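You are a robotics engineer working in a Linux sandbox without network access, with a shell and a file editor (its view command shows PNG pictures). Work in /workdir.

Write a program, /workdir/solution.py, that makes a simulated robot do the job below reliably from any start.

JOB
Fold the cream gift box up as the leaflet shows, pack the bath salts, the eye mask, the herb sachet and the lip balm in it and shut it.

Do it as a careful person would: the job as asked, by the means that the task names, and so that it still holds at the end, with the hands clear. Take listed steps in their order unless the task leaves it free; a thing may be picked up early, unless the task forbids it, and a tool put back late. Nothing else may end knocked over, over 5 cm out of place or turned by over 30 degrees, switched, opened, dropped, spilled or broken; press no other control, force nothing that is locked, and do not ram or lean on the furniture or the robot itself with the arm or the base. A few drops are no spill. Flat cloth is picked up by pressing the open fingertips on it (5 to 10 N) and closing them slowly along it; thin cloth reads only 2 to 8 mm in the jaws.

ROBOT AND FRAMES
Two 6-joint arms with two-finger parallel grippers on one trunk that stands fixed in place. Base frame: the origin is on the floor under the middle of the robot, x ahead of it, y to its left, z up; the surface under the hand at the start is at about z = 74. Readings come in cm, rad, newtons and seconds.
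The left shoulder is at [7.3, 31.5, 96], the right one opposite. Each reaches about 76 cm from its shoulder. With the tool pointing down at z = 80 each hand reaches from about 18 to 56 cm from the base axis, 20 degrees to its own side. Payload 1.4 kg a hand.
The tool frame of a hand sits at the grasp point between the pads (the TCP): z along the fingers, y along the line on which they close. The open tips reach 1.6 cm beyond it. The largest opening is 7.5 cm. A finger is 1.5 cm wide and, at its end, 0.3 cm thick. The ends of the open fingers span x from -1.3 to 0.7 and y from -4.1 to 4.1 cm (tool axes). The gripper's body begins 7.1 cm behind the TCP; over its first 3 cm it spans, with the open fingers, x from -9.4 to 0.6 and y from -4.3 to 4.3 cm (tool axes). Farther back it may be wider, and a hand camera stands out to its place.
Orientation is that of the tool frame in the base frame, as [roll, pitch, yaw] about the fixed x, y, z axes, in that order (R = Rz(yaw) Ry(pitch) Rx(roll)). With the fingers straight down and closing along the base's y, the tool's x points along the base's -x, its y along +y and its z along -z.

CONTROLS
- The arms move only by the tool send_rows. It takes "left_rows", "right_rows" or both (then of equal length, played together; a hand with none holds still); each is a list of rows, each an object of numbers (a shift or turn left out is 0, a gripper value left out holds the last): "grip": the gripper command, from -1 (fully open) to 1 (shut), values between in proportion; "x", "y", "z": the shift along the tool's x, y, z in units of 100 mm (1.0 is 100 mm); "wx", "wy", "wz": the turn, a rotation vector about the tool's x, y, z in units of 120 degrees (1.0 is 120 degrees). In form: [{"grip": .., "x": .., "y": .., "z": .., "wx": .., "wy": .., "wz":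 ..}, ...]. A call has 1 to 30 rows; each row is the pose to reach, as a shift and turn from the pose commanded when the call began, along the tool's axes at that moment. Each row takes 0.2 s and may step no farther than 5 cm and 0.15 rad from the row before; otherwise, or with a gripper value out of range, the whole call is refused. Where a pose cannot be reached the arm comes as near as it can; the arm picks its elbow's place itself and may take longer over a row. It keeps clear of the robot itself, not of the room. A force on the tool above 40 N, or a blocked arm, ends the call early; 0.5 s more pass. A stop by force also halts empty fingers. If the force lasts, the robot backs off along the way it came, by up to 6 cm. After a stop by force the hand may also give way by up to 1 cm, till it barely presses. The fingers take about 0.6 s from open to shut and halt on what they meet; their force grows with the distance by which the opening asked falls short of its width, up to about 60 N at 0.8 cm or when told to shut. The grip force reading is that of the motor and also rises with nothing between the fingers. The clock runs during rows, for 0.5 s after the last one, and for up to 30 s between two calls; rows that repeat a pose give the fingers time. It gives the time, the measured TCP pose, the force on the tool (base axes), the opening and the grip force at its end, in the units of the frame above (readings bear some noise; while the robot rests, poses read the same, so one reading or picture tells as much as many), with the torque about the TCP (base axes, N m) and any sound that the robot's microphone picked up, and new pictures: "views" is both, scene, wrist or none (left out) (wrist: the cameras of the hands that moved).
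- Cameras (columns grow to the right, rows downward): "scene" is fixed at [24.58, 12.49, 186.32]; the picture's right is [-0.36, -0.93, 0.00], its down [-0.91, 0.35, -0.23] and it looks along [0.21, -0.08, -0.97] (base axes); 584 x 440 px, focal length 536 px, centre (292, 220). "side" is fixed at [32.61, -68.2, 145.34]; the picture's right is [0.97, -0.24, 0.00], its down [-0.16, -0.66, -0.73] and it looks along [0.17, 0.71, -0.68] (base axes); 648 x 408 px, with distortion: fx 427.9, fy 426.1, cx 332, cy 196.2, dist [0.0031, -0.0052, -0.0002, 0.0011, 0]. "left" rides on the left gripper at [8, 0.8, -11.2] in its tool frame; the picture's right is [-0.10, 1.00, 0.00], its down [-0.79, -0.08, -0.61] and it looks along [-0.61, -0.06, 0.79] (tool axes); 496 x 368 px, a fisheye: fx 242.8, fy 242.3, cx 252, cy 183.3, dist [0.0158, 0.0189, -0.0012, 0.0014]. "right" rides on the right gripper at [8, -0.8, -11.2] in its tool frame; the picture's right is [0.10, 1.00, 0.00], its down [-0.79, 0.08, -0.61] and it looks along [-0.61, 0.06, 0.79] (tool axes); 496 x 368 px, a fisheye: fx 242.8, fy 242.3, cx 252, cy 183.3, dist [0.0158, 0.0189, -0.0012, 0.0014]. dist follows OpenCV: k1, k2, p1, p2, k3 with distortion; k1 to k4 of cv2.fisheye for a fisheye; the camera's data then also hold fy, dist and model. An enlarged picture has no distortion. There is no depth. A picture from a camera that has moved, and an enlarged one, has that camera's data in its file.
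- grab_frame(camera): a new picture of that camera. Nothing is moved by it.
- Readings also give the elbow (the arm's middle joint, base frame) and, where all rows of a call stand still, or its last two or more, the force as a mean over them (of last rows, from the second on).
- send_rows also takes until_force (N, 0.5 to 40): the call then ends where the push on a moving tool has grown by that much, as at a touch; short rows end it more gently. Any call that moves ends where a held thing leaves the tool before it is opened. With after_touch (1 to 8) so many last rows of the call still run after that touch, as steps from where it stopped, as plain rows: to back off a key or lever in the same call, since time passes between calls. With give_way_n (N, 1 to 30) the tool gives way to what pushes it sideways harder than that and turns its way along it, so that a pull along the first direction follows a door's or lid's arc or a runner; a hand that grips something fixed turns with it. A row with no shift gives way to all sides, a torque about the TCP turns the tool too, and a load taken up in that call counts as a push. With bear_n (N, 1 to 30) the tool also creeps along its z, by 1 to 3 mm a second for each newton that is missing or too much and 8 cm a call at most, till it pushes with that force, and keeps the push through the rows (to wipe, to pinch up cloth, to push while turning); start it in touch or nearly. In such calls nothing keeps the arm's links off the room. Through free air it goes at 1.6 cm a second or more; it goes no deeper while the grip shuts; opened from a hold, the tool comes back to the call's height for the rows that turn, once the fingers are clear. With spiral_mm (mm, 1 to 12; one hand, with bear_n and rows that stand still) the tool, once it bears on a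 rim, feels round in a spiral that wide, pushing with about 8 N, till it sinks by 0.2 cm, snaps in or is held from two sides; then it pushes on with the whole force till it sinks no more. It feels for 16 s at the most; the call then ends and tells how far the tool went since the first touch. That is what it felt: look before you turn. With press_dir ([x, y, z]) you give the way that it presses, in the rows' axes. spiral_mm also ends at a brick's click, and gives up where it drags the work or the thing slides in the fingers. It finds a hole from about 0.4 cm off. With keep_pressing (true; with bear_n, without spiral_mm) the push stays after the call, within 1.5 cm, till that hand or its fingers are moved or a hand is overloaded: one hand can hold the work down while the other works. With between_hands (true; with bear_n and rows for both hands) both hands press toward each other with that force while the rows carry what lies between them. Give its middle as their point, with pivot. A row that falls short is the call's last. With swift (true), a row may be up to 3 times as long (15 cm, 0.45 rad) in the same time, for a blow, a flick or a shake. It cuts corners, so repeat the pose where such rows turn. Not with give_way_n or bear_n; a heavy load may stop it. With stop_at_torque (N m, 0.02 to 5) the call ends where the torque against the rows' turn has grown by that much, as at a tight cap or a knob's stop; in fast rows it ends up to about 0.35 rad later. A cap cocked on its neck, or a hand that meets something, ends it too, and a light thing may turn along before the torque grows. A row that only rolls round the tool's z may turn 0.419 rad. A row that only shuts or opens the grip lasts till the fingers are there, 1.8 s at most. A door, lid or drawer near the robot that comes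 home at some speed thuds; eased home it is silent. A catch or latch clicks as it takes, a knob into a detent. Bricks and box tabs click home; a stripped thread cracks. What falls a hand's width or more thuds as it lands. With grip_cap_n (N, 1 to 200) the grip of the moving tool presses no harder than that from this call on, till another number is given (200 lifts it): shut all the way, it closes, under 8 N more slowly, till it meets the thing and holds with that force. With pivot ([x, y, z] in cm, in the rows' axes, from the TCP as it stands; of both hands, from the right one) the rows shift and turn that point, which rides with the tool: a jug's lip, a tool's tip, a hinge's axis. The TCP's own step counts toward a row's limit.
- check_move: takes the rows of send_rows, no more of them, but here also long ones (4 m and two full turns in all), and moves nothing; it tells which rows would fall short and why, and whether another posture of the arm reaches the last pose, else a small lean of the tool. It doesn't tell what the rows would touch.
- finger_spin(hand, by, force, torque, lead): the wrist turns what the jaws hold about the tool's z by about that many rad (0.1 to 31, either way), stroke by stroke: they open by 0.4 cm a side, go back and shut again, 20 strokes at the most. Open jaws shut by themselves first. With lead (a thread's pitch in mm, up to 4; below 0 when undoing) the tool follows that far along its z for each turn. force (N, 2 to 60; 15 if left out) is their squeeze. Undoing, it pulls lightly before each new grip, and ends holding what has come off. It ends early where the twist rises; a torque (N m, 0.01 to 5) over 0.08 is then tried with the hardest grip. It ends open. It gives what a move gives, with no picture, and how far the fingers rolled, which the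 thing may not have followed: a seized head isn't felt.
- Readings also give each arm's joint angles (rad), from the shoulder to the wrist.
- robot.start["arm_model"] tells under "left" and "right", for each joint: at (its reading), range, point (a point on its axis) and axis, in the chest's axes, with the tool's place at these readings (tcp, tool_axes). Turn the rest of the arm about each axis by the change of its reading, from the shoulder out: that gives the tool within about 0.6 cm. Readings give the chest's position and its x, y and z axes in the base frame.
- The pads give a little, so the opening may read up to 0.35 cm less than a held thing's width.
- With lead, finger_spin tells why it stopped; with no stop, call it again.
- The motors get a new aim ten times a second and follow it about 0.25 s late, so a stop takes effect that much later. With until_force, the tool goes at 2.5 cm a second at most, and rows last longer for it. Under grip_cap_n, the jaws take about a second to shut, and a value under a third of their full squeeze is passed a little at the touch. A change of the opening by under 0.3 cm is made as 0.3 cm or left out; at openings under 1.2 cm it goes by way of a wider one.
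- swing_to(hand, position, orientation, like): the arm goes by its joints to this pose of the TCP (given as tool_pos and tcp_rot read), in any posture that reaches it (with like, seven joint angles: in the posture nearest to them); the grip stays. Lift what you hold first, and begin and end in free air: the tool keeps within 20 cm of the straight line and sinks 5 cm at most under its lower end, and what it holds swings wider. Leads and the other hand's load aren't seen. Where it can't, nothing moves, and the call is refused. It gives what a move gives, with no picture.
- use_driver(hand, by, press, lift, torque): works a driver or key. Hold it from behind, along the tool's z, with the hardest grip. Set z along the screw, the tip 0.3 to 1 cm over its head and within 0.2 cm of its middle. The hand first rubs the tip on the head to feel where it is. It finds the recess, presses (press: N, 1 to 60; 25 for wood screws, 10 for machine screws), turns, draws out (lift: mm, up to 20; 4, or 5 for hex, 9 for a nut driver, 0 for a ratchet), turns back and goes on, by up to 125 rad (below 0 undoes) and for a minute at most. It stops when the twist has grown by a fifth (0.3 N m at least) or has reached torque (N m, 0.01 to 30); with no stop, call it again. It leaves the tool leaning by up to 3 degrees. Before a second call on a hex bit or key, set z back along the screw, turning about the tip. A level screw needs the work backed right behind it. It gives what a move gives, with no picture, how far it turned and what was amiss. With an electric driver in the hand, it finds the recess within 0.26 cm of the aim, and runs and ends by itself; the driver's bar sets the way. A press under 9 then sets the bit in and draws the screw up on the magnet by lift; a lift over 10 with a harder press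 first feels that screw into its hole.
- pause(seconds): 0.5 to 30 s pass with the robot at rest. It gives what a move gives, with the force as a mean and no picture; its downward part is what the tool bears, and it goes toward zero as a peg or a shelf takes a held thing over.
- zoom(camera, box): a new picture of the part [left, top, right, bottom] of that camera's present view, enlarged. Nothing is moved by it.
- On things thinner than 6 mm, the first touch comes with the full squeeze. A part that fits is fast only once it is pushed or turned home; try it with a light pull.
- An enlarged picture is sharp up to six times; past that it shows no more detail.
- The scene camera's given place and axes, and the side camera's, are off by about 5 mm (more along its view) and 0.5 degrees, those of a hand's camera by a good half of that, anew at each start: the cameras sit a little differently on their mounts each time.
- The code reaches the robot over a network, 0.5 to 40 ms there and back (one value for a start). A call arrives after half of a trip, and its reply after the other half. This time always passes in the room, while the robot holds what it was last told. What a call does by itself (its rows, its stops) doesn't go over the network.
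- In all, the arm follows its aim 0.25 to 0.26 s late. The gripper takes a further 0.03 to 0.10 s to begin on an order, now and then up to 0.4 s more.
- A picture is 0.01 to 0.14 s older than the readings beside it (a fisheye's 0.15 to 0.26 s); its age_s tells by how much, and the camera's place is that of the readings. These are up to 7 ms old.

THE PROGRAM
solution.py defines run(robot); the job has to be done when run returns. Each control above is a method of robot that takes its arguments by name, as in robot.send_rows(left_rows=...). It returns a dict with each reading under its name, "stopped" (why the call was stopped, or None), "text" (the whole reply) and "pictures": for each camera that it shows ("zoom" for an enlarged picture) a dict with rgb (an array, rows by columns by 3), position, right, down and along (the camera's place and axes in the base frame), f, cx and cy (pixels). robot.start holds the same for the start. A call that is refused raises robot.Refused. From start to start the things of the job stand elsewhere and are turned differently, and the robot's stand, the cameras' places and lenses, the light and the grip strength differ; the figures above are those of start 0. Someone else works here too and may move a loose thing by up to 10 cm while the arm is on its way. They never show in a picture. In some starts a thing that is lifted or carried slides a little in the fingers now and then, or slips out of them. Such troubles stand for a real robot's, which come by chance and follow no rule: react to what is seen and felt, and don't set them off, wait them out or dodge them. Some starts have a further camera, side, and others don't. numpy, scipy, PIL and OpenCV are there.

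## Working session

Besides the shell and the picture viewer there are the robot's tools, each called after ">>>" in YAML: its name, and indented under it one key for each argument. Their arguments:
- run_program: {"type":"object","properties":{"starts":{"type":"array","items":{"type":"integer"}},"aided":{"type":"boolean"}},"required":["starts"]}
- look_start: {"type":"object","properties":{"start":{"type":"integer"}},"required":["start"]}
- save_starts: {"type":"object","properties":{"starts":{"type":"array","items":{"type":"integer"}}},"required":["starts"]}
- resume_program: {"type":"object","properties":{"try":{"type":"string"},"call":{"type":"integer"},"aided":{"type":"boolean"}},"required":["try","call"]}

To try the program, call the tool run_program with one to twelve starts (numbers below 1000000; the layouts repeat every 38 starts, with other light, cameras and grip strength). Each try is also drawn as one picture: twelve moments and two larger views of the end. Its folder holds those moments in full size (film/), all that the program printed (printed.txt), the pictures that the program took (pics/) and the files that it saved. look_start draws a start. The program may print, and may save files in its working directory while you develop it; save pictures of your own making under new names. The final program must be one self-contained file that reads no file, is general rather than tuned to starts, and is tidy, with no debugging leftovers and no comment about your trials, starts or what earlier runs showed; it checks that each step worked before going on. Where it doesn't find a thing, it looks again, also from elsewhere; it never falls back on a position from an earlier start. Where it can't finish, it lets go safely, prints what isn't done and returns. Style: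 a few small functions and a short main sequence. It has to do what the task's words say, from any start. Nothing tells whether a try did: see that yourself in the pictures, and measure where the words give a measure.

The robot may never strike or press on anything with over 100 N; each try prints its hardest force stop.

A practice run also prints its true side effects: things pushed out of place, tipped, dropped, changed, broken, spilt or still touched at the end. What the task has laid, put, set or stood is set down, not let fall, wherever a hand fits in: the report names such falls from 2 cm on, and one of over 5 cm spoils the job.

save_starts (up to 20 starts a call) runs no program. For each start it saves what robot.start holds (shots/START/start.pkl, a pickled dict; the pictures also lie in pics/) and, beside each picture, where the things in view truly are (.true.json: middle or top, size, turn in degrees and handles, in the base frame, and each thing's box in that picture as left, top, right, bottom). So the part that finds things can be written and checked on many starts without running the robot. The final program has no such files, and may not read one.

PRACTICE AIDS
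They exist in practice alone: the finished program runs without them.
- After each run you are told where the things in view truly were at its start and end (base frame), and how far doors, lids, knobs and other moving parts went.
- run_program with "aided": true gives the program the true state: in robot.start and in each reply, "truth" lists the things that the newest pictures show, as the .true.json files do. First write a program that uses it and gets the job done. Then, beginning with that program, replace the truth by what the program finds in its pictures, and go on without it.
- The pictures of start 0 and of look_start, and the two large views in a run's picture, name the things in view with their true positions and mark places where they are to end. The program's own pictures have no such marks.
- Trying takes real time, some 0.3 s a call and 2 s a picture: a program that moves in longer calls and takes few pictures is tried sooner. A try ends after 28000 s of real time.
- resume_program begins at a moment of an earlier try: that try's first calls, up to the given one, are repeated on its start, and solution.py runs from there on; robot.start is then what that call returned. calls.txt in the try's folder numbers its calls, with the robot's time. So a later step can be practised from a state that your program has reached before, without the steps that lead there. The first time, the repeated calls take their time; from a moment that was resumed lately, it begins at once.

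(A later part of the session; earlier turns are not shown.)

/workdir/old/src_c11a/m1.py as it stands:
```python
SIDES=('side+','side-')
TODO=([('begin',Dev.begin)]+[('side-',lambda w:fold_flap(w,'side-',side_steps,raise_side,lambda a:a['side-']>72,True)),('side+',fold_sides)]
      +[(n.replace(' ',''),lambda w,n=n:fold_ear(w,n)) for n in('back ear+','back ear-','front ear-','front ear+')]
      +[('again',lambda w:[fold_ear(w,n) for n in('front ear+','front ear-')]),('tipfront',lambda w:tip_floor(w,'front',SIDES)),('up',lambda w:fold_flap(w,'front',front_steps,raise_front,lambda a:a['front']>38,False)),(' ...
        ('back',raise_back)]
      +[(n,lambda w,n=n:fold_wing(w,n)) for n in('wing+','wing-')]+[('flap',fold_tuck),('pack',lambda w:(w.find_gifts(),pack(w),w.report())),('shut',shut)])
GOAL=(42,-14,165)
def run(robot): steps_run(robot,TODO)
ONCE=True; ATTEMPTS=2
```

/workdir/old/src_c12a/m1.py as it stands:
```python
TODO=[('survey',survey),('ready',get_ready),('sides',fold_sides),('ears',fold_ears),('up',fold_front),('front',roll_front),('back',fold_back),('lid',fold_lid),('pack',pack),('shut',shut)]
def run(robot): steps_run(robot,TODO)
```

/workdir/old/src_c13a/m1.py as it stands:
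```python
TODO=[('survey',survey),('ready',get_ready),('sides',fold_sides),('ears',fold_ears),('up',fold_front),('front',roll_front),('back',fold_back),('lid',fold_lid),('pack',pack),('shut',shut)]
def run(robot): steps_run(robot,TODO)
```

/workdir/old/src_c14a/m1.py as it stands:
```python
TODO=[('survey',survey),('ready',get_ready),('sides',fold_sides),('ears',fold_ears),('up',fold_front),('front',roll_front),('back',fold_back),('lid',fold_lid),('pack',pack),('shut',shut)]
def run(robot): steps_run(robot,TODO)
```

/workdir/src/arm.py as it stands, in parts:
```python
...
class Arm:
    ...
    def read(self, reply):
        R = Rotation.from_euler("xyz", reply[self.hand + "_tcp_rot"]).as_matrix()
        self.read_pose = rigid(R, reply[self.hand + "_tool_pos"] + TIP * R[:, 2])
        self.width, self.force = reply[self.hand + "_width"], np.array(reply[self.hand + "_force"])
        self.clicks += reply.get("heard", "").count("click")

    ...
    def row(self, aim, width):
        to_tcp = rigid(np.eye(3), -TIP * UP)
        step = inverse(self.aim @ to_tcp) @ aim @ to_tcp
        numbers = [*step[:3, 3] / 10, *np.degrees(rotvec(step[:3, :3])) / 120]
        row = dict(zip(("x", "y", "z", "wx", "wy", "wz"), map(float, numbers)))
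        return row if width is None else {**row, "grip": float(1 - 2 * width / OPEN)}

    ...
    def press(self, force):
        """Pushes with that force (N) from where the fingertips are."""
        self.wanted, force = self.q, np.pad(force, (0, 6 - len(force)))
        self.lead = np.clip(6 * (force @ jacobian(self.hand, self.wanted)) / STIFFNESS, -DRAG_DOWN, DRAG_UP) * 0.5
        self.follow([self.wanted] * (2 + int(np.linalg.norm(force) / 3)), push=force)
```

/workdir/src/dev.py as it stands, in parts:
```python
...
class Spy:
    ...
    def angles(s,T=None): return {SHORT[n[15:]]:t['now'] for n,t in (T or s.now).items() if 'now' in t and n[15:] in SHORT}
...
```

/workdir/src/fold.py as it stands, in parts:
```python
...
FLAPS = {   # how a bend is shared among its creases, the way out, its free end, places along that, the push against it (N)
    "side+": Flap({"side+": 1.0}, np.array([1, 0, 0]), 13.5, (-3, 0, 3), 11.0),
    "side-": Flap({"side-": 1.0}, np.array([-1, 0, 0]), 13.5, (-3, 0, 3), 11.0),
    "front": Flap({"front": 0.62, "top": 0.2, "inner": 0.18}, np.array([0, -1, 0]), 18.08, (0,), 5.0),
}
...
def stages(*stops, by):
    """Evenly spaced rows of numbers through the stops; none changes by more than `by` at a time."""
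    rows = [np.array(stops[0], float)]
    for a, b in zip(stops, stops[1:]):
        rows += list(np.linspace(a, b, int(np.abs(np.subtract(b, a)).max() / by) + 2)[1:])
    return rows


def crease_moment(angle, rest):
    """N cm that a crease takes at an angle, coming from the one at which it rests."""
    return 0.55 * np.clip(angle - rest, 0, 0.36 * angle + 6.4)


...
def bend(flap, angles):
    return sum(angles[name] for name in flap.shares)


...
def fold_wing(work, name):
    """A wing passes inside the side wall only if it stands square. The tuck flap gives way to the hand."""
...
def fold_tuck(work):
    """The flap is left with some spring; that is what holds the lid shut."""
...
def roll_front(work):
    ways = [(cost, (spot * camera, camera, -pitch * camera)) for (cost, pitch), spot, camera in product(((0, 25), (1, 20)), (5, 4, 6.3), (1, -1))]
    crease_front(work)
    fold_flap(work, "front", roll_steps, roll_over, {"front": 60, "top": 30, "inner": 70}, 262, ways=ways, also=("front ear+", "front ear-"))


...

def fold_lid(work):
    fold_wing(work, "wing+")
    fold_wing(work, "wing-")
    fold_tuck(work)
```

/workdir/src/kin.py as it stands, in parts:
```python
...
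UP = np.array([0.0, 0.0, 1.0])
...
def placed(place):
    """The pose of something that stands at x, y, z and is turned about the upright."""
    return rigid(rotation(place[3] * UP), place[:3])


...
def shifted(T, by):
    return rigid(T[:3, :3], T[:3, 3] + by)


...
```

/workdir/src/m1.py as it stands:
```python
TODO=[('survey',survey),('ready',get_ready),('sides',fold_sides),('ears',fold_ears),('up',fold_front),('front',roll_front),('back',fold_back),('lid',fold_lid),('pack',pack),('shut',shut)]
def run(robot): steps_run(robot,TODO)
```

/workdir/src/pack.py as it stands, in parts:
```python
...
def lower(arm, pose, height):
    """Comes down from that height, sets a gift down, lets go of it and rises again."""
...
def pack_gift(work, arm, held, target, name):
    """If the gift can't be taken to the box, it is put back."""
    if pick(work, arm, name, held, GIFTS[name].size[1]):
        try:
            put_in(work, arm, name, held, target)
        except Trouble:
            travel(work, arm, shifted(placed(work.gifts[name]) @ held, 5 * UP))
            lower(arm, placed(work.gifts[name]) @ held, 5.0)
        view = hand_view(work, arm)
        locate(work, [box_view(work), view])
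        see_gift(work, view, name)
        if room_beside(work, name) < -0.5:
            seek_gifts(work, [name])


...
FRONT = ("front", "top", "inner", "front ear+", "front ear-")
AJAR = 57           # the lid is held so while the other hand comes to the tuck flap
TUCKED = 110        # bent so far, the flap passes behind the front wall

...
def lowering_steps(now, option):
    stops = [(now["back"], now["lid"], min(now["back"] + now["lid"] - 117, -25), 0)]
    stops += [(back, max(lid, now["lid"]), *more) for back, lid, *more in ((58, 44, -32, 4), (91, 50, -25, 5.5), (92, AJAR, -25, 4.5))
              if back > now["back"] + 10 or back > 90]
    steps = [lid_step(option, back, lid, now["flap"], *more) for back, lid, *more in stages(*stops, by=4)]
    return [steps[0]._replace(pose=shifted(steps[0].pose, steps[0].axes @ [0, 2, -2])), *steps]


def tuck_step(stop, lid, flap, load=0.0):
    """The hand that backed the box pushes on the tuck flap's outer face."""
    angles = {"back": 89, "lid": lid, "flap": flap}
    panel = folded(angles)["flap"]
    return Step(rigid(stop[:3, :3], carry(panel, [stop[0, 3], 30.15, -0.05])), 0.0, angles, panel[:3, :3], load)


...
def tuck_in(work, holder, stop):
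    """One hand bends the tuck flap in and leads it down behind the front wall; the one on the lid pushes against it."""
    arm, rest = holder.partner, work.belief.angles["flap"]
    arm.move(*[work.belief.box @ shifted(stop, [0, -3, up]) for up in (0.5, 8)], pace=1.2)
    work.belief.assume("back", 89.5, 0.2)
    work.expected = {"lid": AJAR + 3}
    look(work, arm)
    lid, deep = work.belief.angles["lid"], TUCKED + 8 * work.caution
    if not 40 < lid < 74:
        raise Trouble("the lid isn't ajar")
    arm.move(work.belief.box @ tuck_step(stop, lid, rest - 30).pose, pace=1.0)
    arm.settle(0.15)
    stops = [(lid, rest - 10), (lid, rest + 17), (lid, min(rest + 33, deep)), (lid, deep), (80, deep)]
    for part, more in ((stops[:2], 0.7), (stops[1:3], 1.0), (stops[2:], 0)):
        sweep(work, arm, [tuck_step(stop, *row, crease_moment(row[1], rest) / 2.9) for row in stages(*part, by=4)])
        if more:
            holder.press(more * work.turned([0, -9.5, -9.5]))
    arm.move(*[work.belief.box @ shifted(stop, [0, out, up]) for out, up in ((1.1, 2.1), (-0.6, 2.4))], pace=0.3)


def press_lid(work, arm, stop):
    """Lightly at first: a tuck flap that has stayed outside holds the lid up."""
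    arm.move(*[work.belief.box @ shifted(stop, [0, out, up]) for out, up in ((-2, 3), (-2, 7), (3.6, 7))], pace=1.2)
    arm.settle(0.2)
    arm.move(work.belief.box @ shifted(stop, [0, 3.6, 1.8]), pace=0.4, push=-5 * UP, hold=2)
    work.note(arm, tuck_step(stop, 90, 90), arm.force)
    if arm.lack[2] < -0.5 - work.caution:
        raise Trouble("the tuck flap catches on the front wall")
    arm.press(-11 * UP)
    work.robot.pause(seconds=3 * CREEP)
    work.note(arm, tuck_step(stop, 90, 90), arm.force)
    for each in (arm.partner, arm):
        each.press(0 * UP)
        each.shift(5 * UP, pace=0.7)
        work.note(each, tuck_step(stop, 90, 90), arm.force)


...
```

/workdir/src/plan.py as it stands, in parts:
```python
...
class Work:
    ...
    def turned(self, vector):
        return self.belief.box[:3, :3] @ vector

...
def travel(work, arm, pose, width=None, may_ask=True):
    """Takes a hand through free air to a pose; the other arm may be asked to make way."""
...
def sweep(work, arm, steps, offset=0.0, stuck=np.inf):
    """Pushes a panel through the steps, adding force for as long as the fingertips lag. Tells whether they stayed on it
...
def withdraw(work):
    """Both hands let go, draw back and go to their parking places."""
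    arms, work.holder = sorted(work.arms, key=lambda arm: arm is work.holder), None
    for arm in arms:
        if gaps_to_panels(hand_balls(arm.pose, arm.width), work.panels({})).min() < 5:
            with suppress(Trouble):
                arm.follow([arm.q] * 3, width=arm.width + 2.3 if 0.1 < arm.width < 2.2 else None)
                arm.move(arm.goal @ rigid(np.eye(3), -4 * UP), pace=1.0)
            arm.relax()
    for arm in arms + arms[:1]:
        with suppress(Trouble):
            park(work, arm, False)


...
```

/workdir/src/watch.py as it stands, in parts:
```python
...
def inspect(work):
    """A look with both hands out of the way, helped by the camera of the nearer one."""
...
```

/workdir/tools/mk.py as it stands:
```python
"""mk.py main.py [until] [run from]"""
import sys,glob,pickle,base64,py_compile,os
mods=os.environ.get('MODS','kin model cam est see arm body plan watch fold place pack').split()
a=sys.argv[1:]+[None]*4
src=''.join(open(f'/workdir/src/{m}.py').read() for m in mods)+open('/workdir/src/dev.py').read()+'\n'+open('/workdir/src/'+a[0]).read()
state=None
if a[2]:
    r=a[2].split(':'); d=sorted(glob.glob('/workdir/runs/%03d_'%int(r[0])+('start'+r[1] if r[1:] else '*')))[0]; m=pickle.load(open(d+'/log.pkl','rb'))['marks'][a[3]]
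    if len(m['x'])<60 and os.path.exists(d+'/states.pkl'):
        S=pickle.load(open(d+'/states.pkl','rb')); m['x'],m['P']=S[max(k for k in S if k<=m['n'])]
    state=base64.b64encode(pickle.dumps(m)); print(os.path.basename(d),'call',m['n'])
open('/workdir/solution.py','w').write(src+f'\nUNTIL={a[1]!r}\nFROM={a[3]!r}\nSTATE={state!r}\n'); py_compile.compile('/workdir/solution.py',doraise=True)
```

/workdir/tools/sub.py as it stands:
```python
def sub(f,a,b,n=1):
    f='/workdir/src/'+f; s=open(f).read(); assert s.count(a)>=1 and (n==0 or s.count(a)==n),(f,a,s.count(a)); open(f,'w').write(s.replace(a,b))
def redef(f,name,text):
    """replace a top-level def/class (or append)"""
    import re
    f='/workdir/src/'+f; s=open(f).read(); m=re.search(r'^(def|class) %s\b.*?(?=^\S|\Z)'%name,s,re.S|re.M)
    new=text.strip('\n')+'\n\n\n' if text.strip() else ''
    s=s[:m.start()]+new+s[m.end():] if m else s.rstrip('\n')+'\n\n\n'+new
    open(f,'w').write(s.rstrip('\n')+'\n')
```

View /workdir/runs/091_start49/film.png

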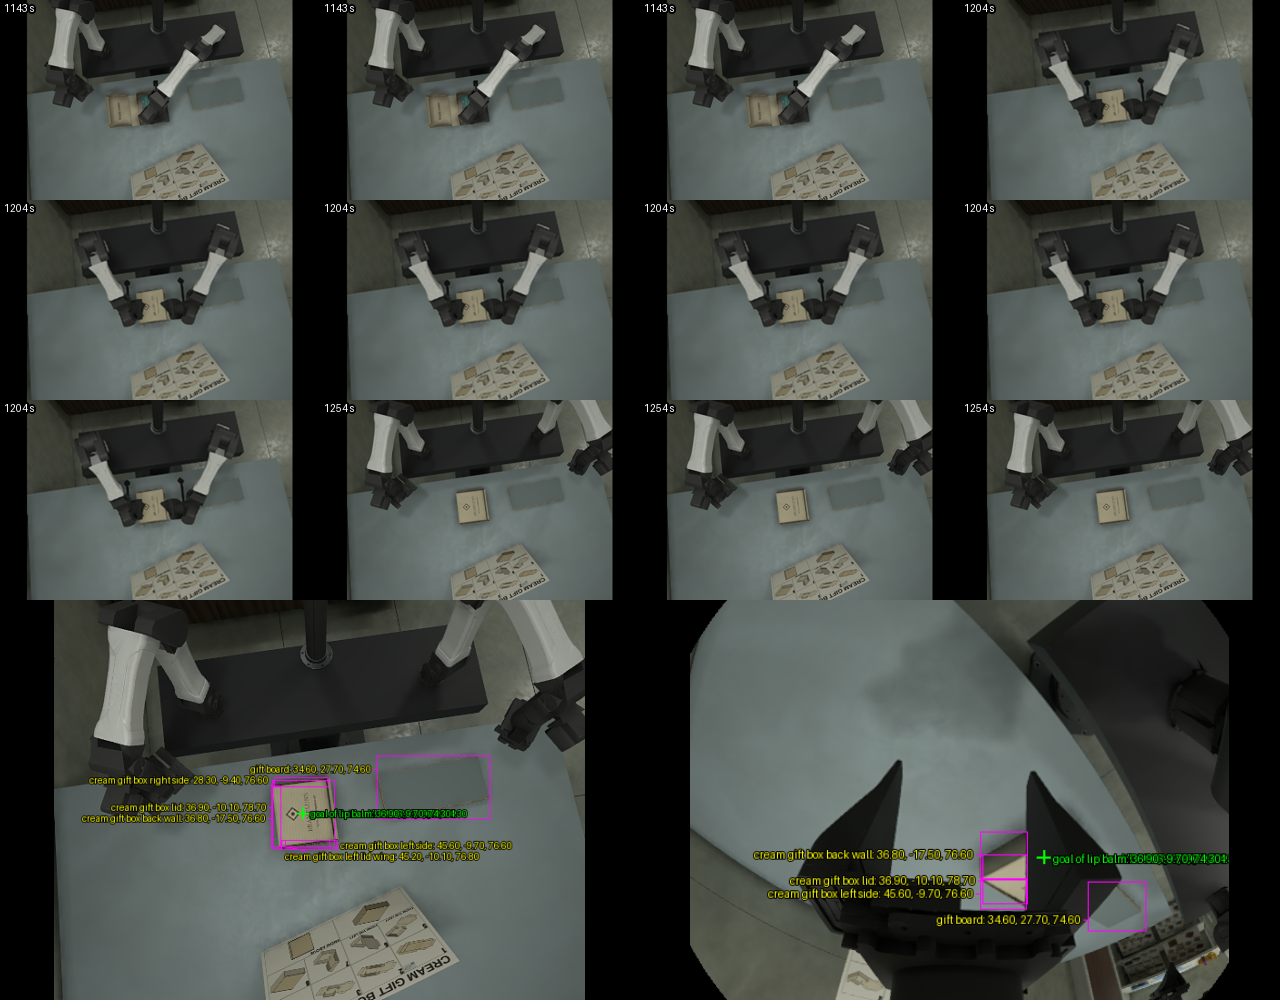

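```bash
cd /workdir && cat > /tmp/e.py <<'EOF'
exec(open('/workdir/tools/sub.py').read())
sub('pack.py','TUCKED = 110 ','TUCKED = 108 ')
sub('pack.py','AJAR = 57 ','AJAR = 60 ')
sub('pack.py','((58, 44, -32, 4), (91, 50, -25, 5.5), (92, AJAR, -25, 4.5))','((58, 44, -32, 4), (87, 49, -25, 5.3), (92, 52, -25, 4.3))')
sub('pack.py','if back > now["back"] + 10 or back > 90]','if back > min(now["back"] + 10, 80)]')
sub('pack.py','work.expected = {"lid": AJAR + 3}','work.expected = {"lid": AJAR}')
sub('pack.py','30.15, -0.05','30.25, -0.05')
sub('pack.py','''    stops = [(lid, rest - 10), (lid, rest + 17), (lid, min(rest + 33, deep)), (lid, deep), (80, deep)]
    for part, more in ((stops[:2], 0.7), (stops[1:3], 1.0), (stops[2:], 0)):
        sweep(work, arm, [tuck_step(stop, *row, crease_moment(row[1], rest) / 2.9) for row in stages(*part, by=4)])
        if more:
            holder.press(more * work.turned([0, -9.5, -9.5]))
''','''    stops = [(lid, rest - 10), (lid, min(rest + 25, deep)), (lid, deep), (80, deep)]
    for first, last, backing in zip(stops, stops[1:], (0, 5.5, 8.5)):
        if backing:
            holder.press(backing * work.turned([0, -1, -0.85]))
        sweep(work, arm, [tuck_step(stop, *row, crease_moment(row[1], rest) / 3.4) for row in stages(first, last, by=4)[1:]])
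''')
sub('pack.py','arm.press(-11 * UP)','arm.press(-8 * UP)')
sub('pack.py','''            travel(work, arm, shifted(placed(work.gifts[name]) @ held, 5 * UP))
            lower(arm, placed(work.gifts[name]) @ held, 5.0)
''','''            with suppress(Trouble):
                travel(work, arm, shifted(placed(work.gifts[name]) @ held, 7 * UP))
            lower(arm, placed(work.gifts[name]) @ held, 7.0)
''')
sub('fold.py','''def fold_lid(work):
    fold_wing(work, "wing+")
    fold_wing(work, "wing-")
    fold_tuck(work)
''','''def fold_lid(work):
    fold_wing(work, "wing+")
    fold_wing(work, "wing-")
    fold_tuck(work)


def check_front(work):
    """Rolls the front wall over again if its tabs have come out."""
    if bend(FLAPS["front"], work.belief.angles) < 245:
        work.expected = {"front": 70}
        inspect(work)
    if work.belief.angles["front"] < 75:
        work.expected = {"front": 52, "top": 40, "inner": 70}
        inspect(work)
        roll_front(work)
''')
sub('m1.py',"('lid',fold_lid),","('lid',fold_lid),('check',check_front),")
EOF
python3 /tmp/e.py && cat tools/t6.py && python3 tools/mk.py m1.py
```

```text
"""t6.py START... : dry run of the whole job with an ideal robot and ideal outcomes"""
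exec(open('/workdir/tools/dry.py').read())
exec(open('/workdir/src/m1.py').read())
from multiprocessing import Pool
import io,contextlib
OUT={('back','lid','flap'):None}
def look(w,arm=None,away=False):
    if away: park(w,arm)
    e,w.expected=w.expected,{}
    if e.get('flap',0)>60 and e['back']<80: e=dict(flap=76,back=11,lid=28)
    elif 'lid' in e and len(e)==3 and e['back']<80: e=dict(back=36,lid=25,flap=8)
    for k,v in e.items(): w.belief.assume(k,v,1)
read_box=locate=lambda w,v:0; hand_view=box_view=fit_fingertips=lambda *a:None; find_in_hand=lambda v,n,h:h
def seek_gifts(w,names):
    T={t['name']:t for c in('scene','left','right') for t in json.load(open(f'/workdir/shots/{w.s}/pics/000_{c}.true.json'))['things']}; w.robot.T.update(T)
    for n in names: w.gifts[n]=w.true_gift(n)
def see_gift(w,v,name): return 0
_pick=pick
def pick(w,arm,name,held,width): w.robot.r.thing=width; return _pick(w,arm,name,held,width)
_put=put_in
def put_in(w,arm,name,held,target): _put(w,arm,name,held,target); w.gifts[name]=np.array([*carry(w.belief.box,target[:3,3]),w.belief['box'][3]]); w.robot.r.thing=3
_roll=roll_over
def roll_over(w,arm,steps): _roll(w,arm,steps); w.expected=LATCHED
def one(s):
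  with contextlib.redirect_stdout(io.StringIO()) as o:
    w=Dev(Fake(int(s))); w.s=s; w.verbose=False; t=time.time()
    for n,f in TODO:
        try: print(n); f(w)
        except Trouble as e: print('TROUBLE',n,e,w.belief['box'][[0,1,3]]*[1,1,57.3]); pickle.dump(w.state(),open(f'/tmp/dry{s}.pkl','wb')); break
        if n=='survey': print('START',s,(w.belief['box'][[0,1,3]]*[1,1,57.3]).round(),'edge',round(w.edge))
        if n==os.environ.get('UNTIL'): break
    print('END',w.robot.n,round(w.robot.clock),round(time.time()-t))
  L=o.getvalue().split('\n'); open(f'/tmp/dry{s}.txt','w').write('\n'.join(L))
  return ' '.join(l if l[:3] in('STA','TRO','END') else '/'+next(x for x in L[k::-1] if x[:1]!=' ') for k,l in enumerate(L) if l[:3] in('STA','TRO','END') or 'slid' in l)
if __name__=='__main__':
    for r in Pool(2).imap(one,sys.argv[1:] or range(38)): print(r,flush=True)
```

```bash
cd /workdir && sed -i "s/if e.get('flap',0)>60 and e\['back'\]<80: e=dict(flap=76,back=11,lid=28)/if e.get('flap',0)>50 and e['back']<80: e=dict(flap=62,back=16,lid=28)/" tools/t6.py && export OMP_NUM_THREADS=1 OPENBLAS_NUM_THREADS=1 && timeout 560 python3 tools/t6.py 3 31
```

```text
START 3 [ 48. -34. 163.] edge 29 /sides /sides /front /back /lid /shut END 519 1034 83
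START 31 [ 53. -18.  39.] edge 29 /sides /sides /up /lid /shut END 512 976 88
```

```bash
cd /workdir && export OMP_NUM_THREADS=1 OPENBLAS_NUM_THREADS=1 && (nohup python3 tools/t6.py > /tmp/t6_all.txt 2>&1 &) ; sleep 5; python3 tools/mk.py m1.py
```

```text
(no output)
```

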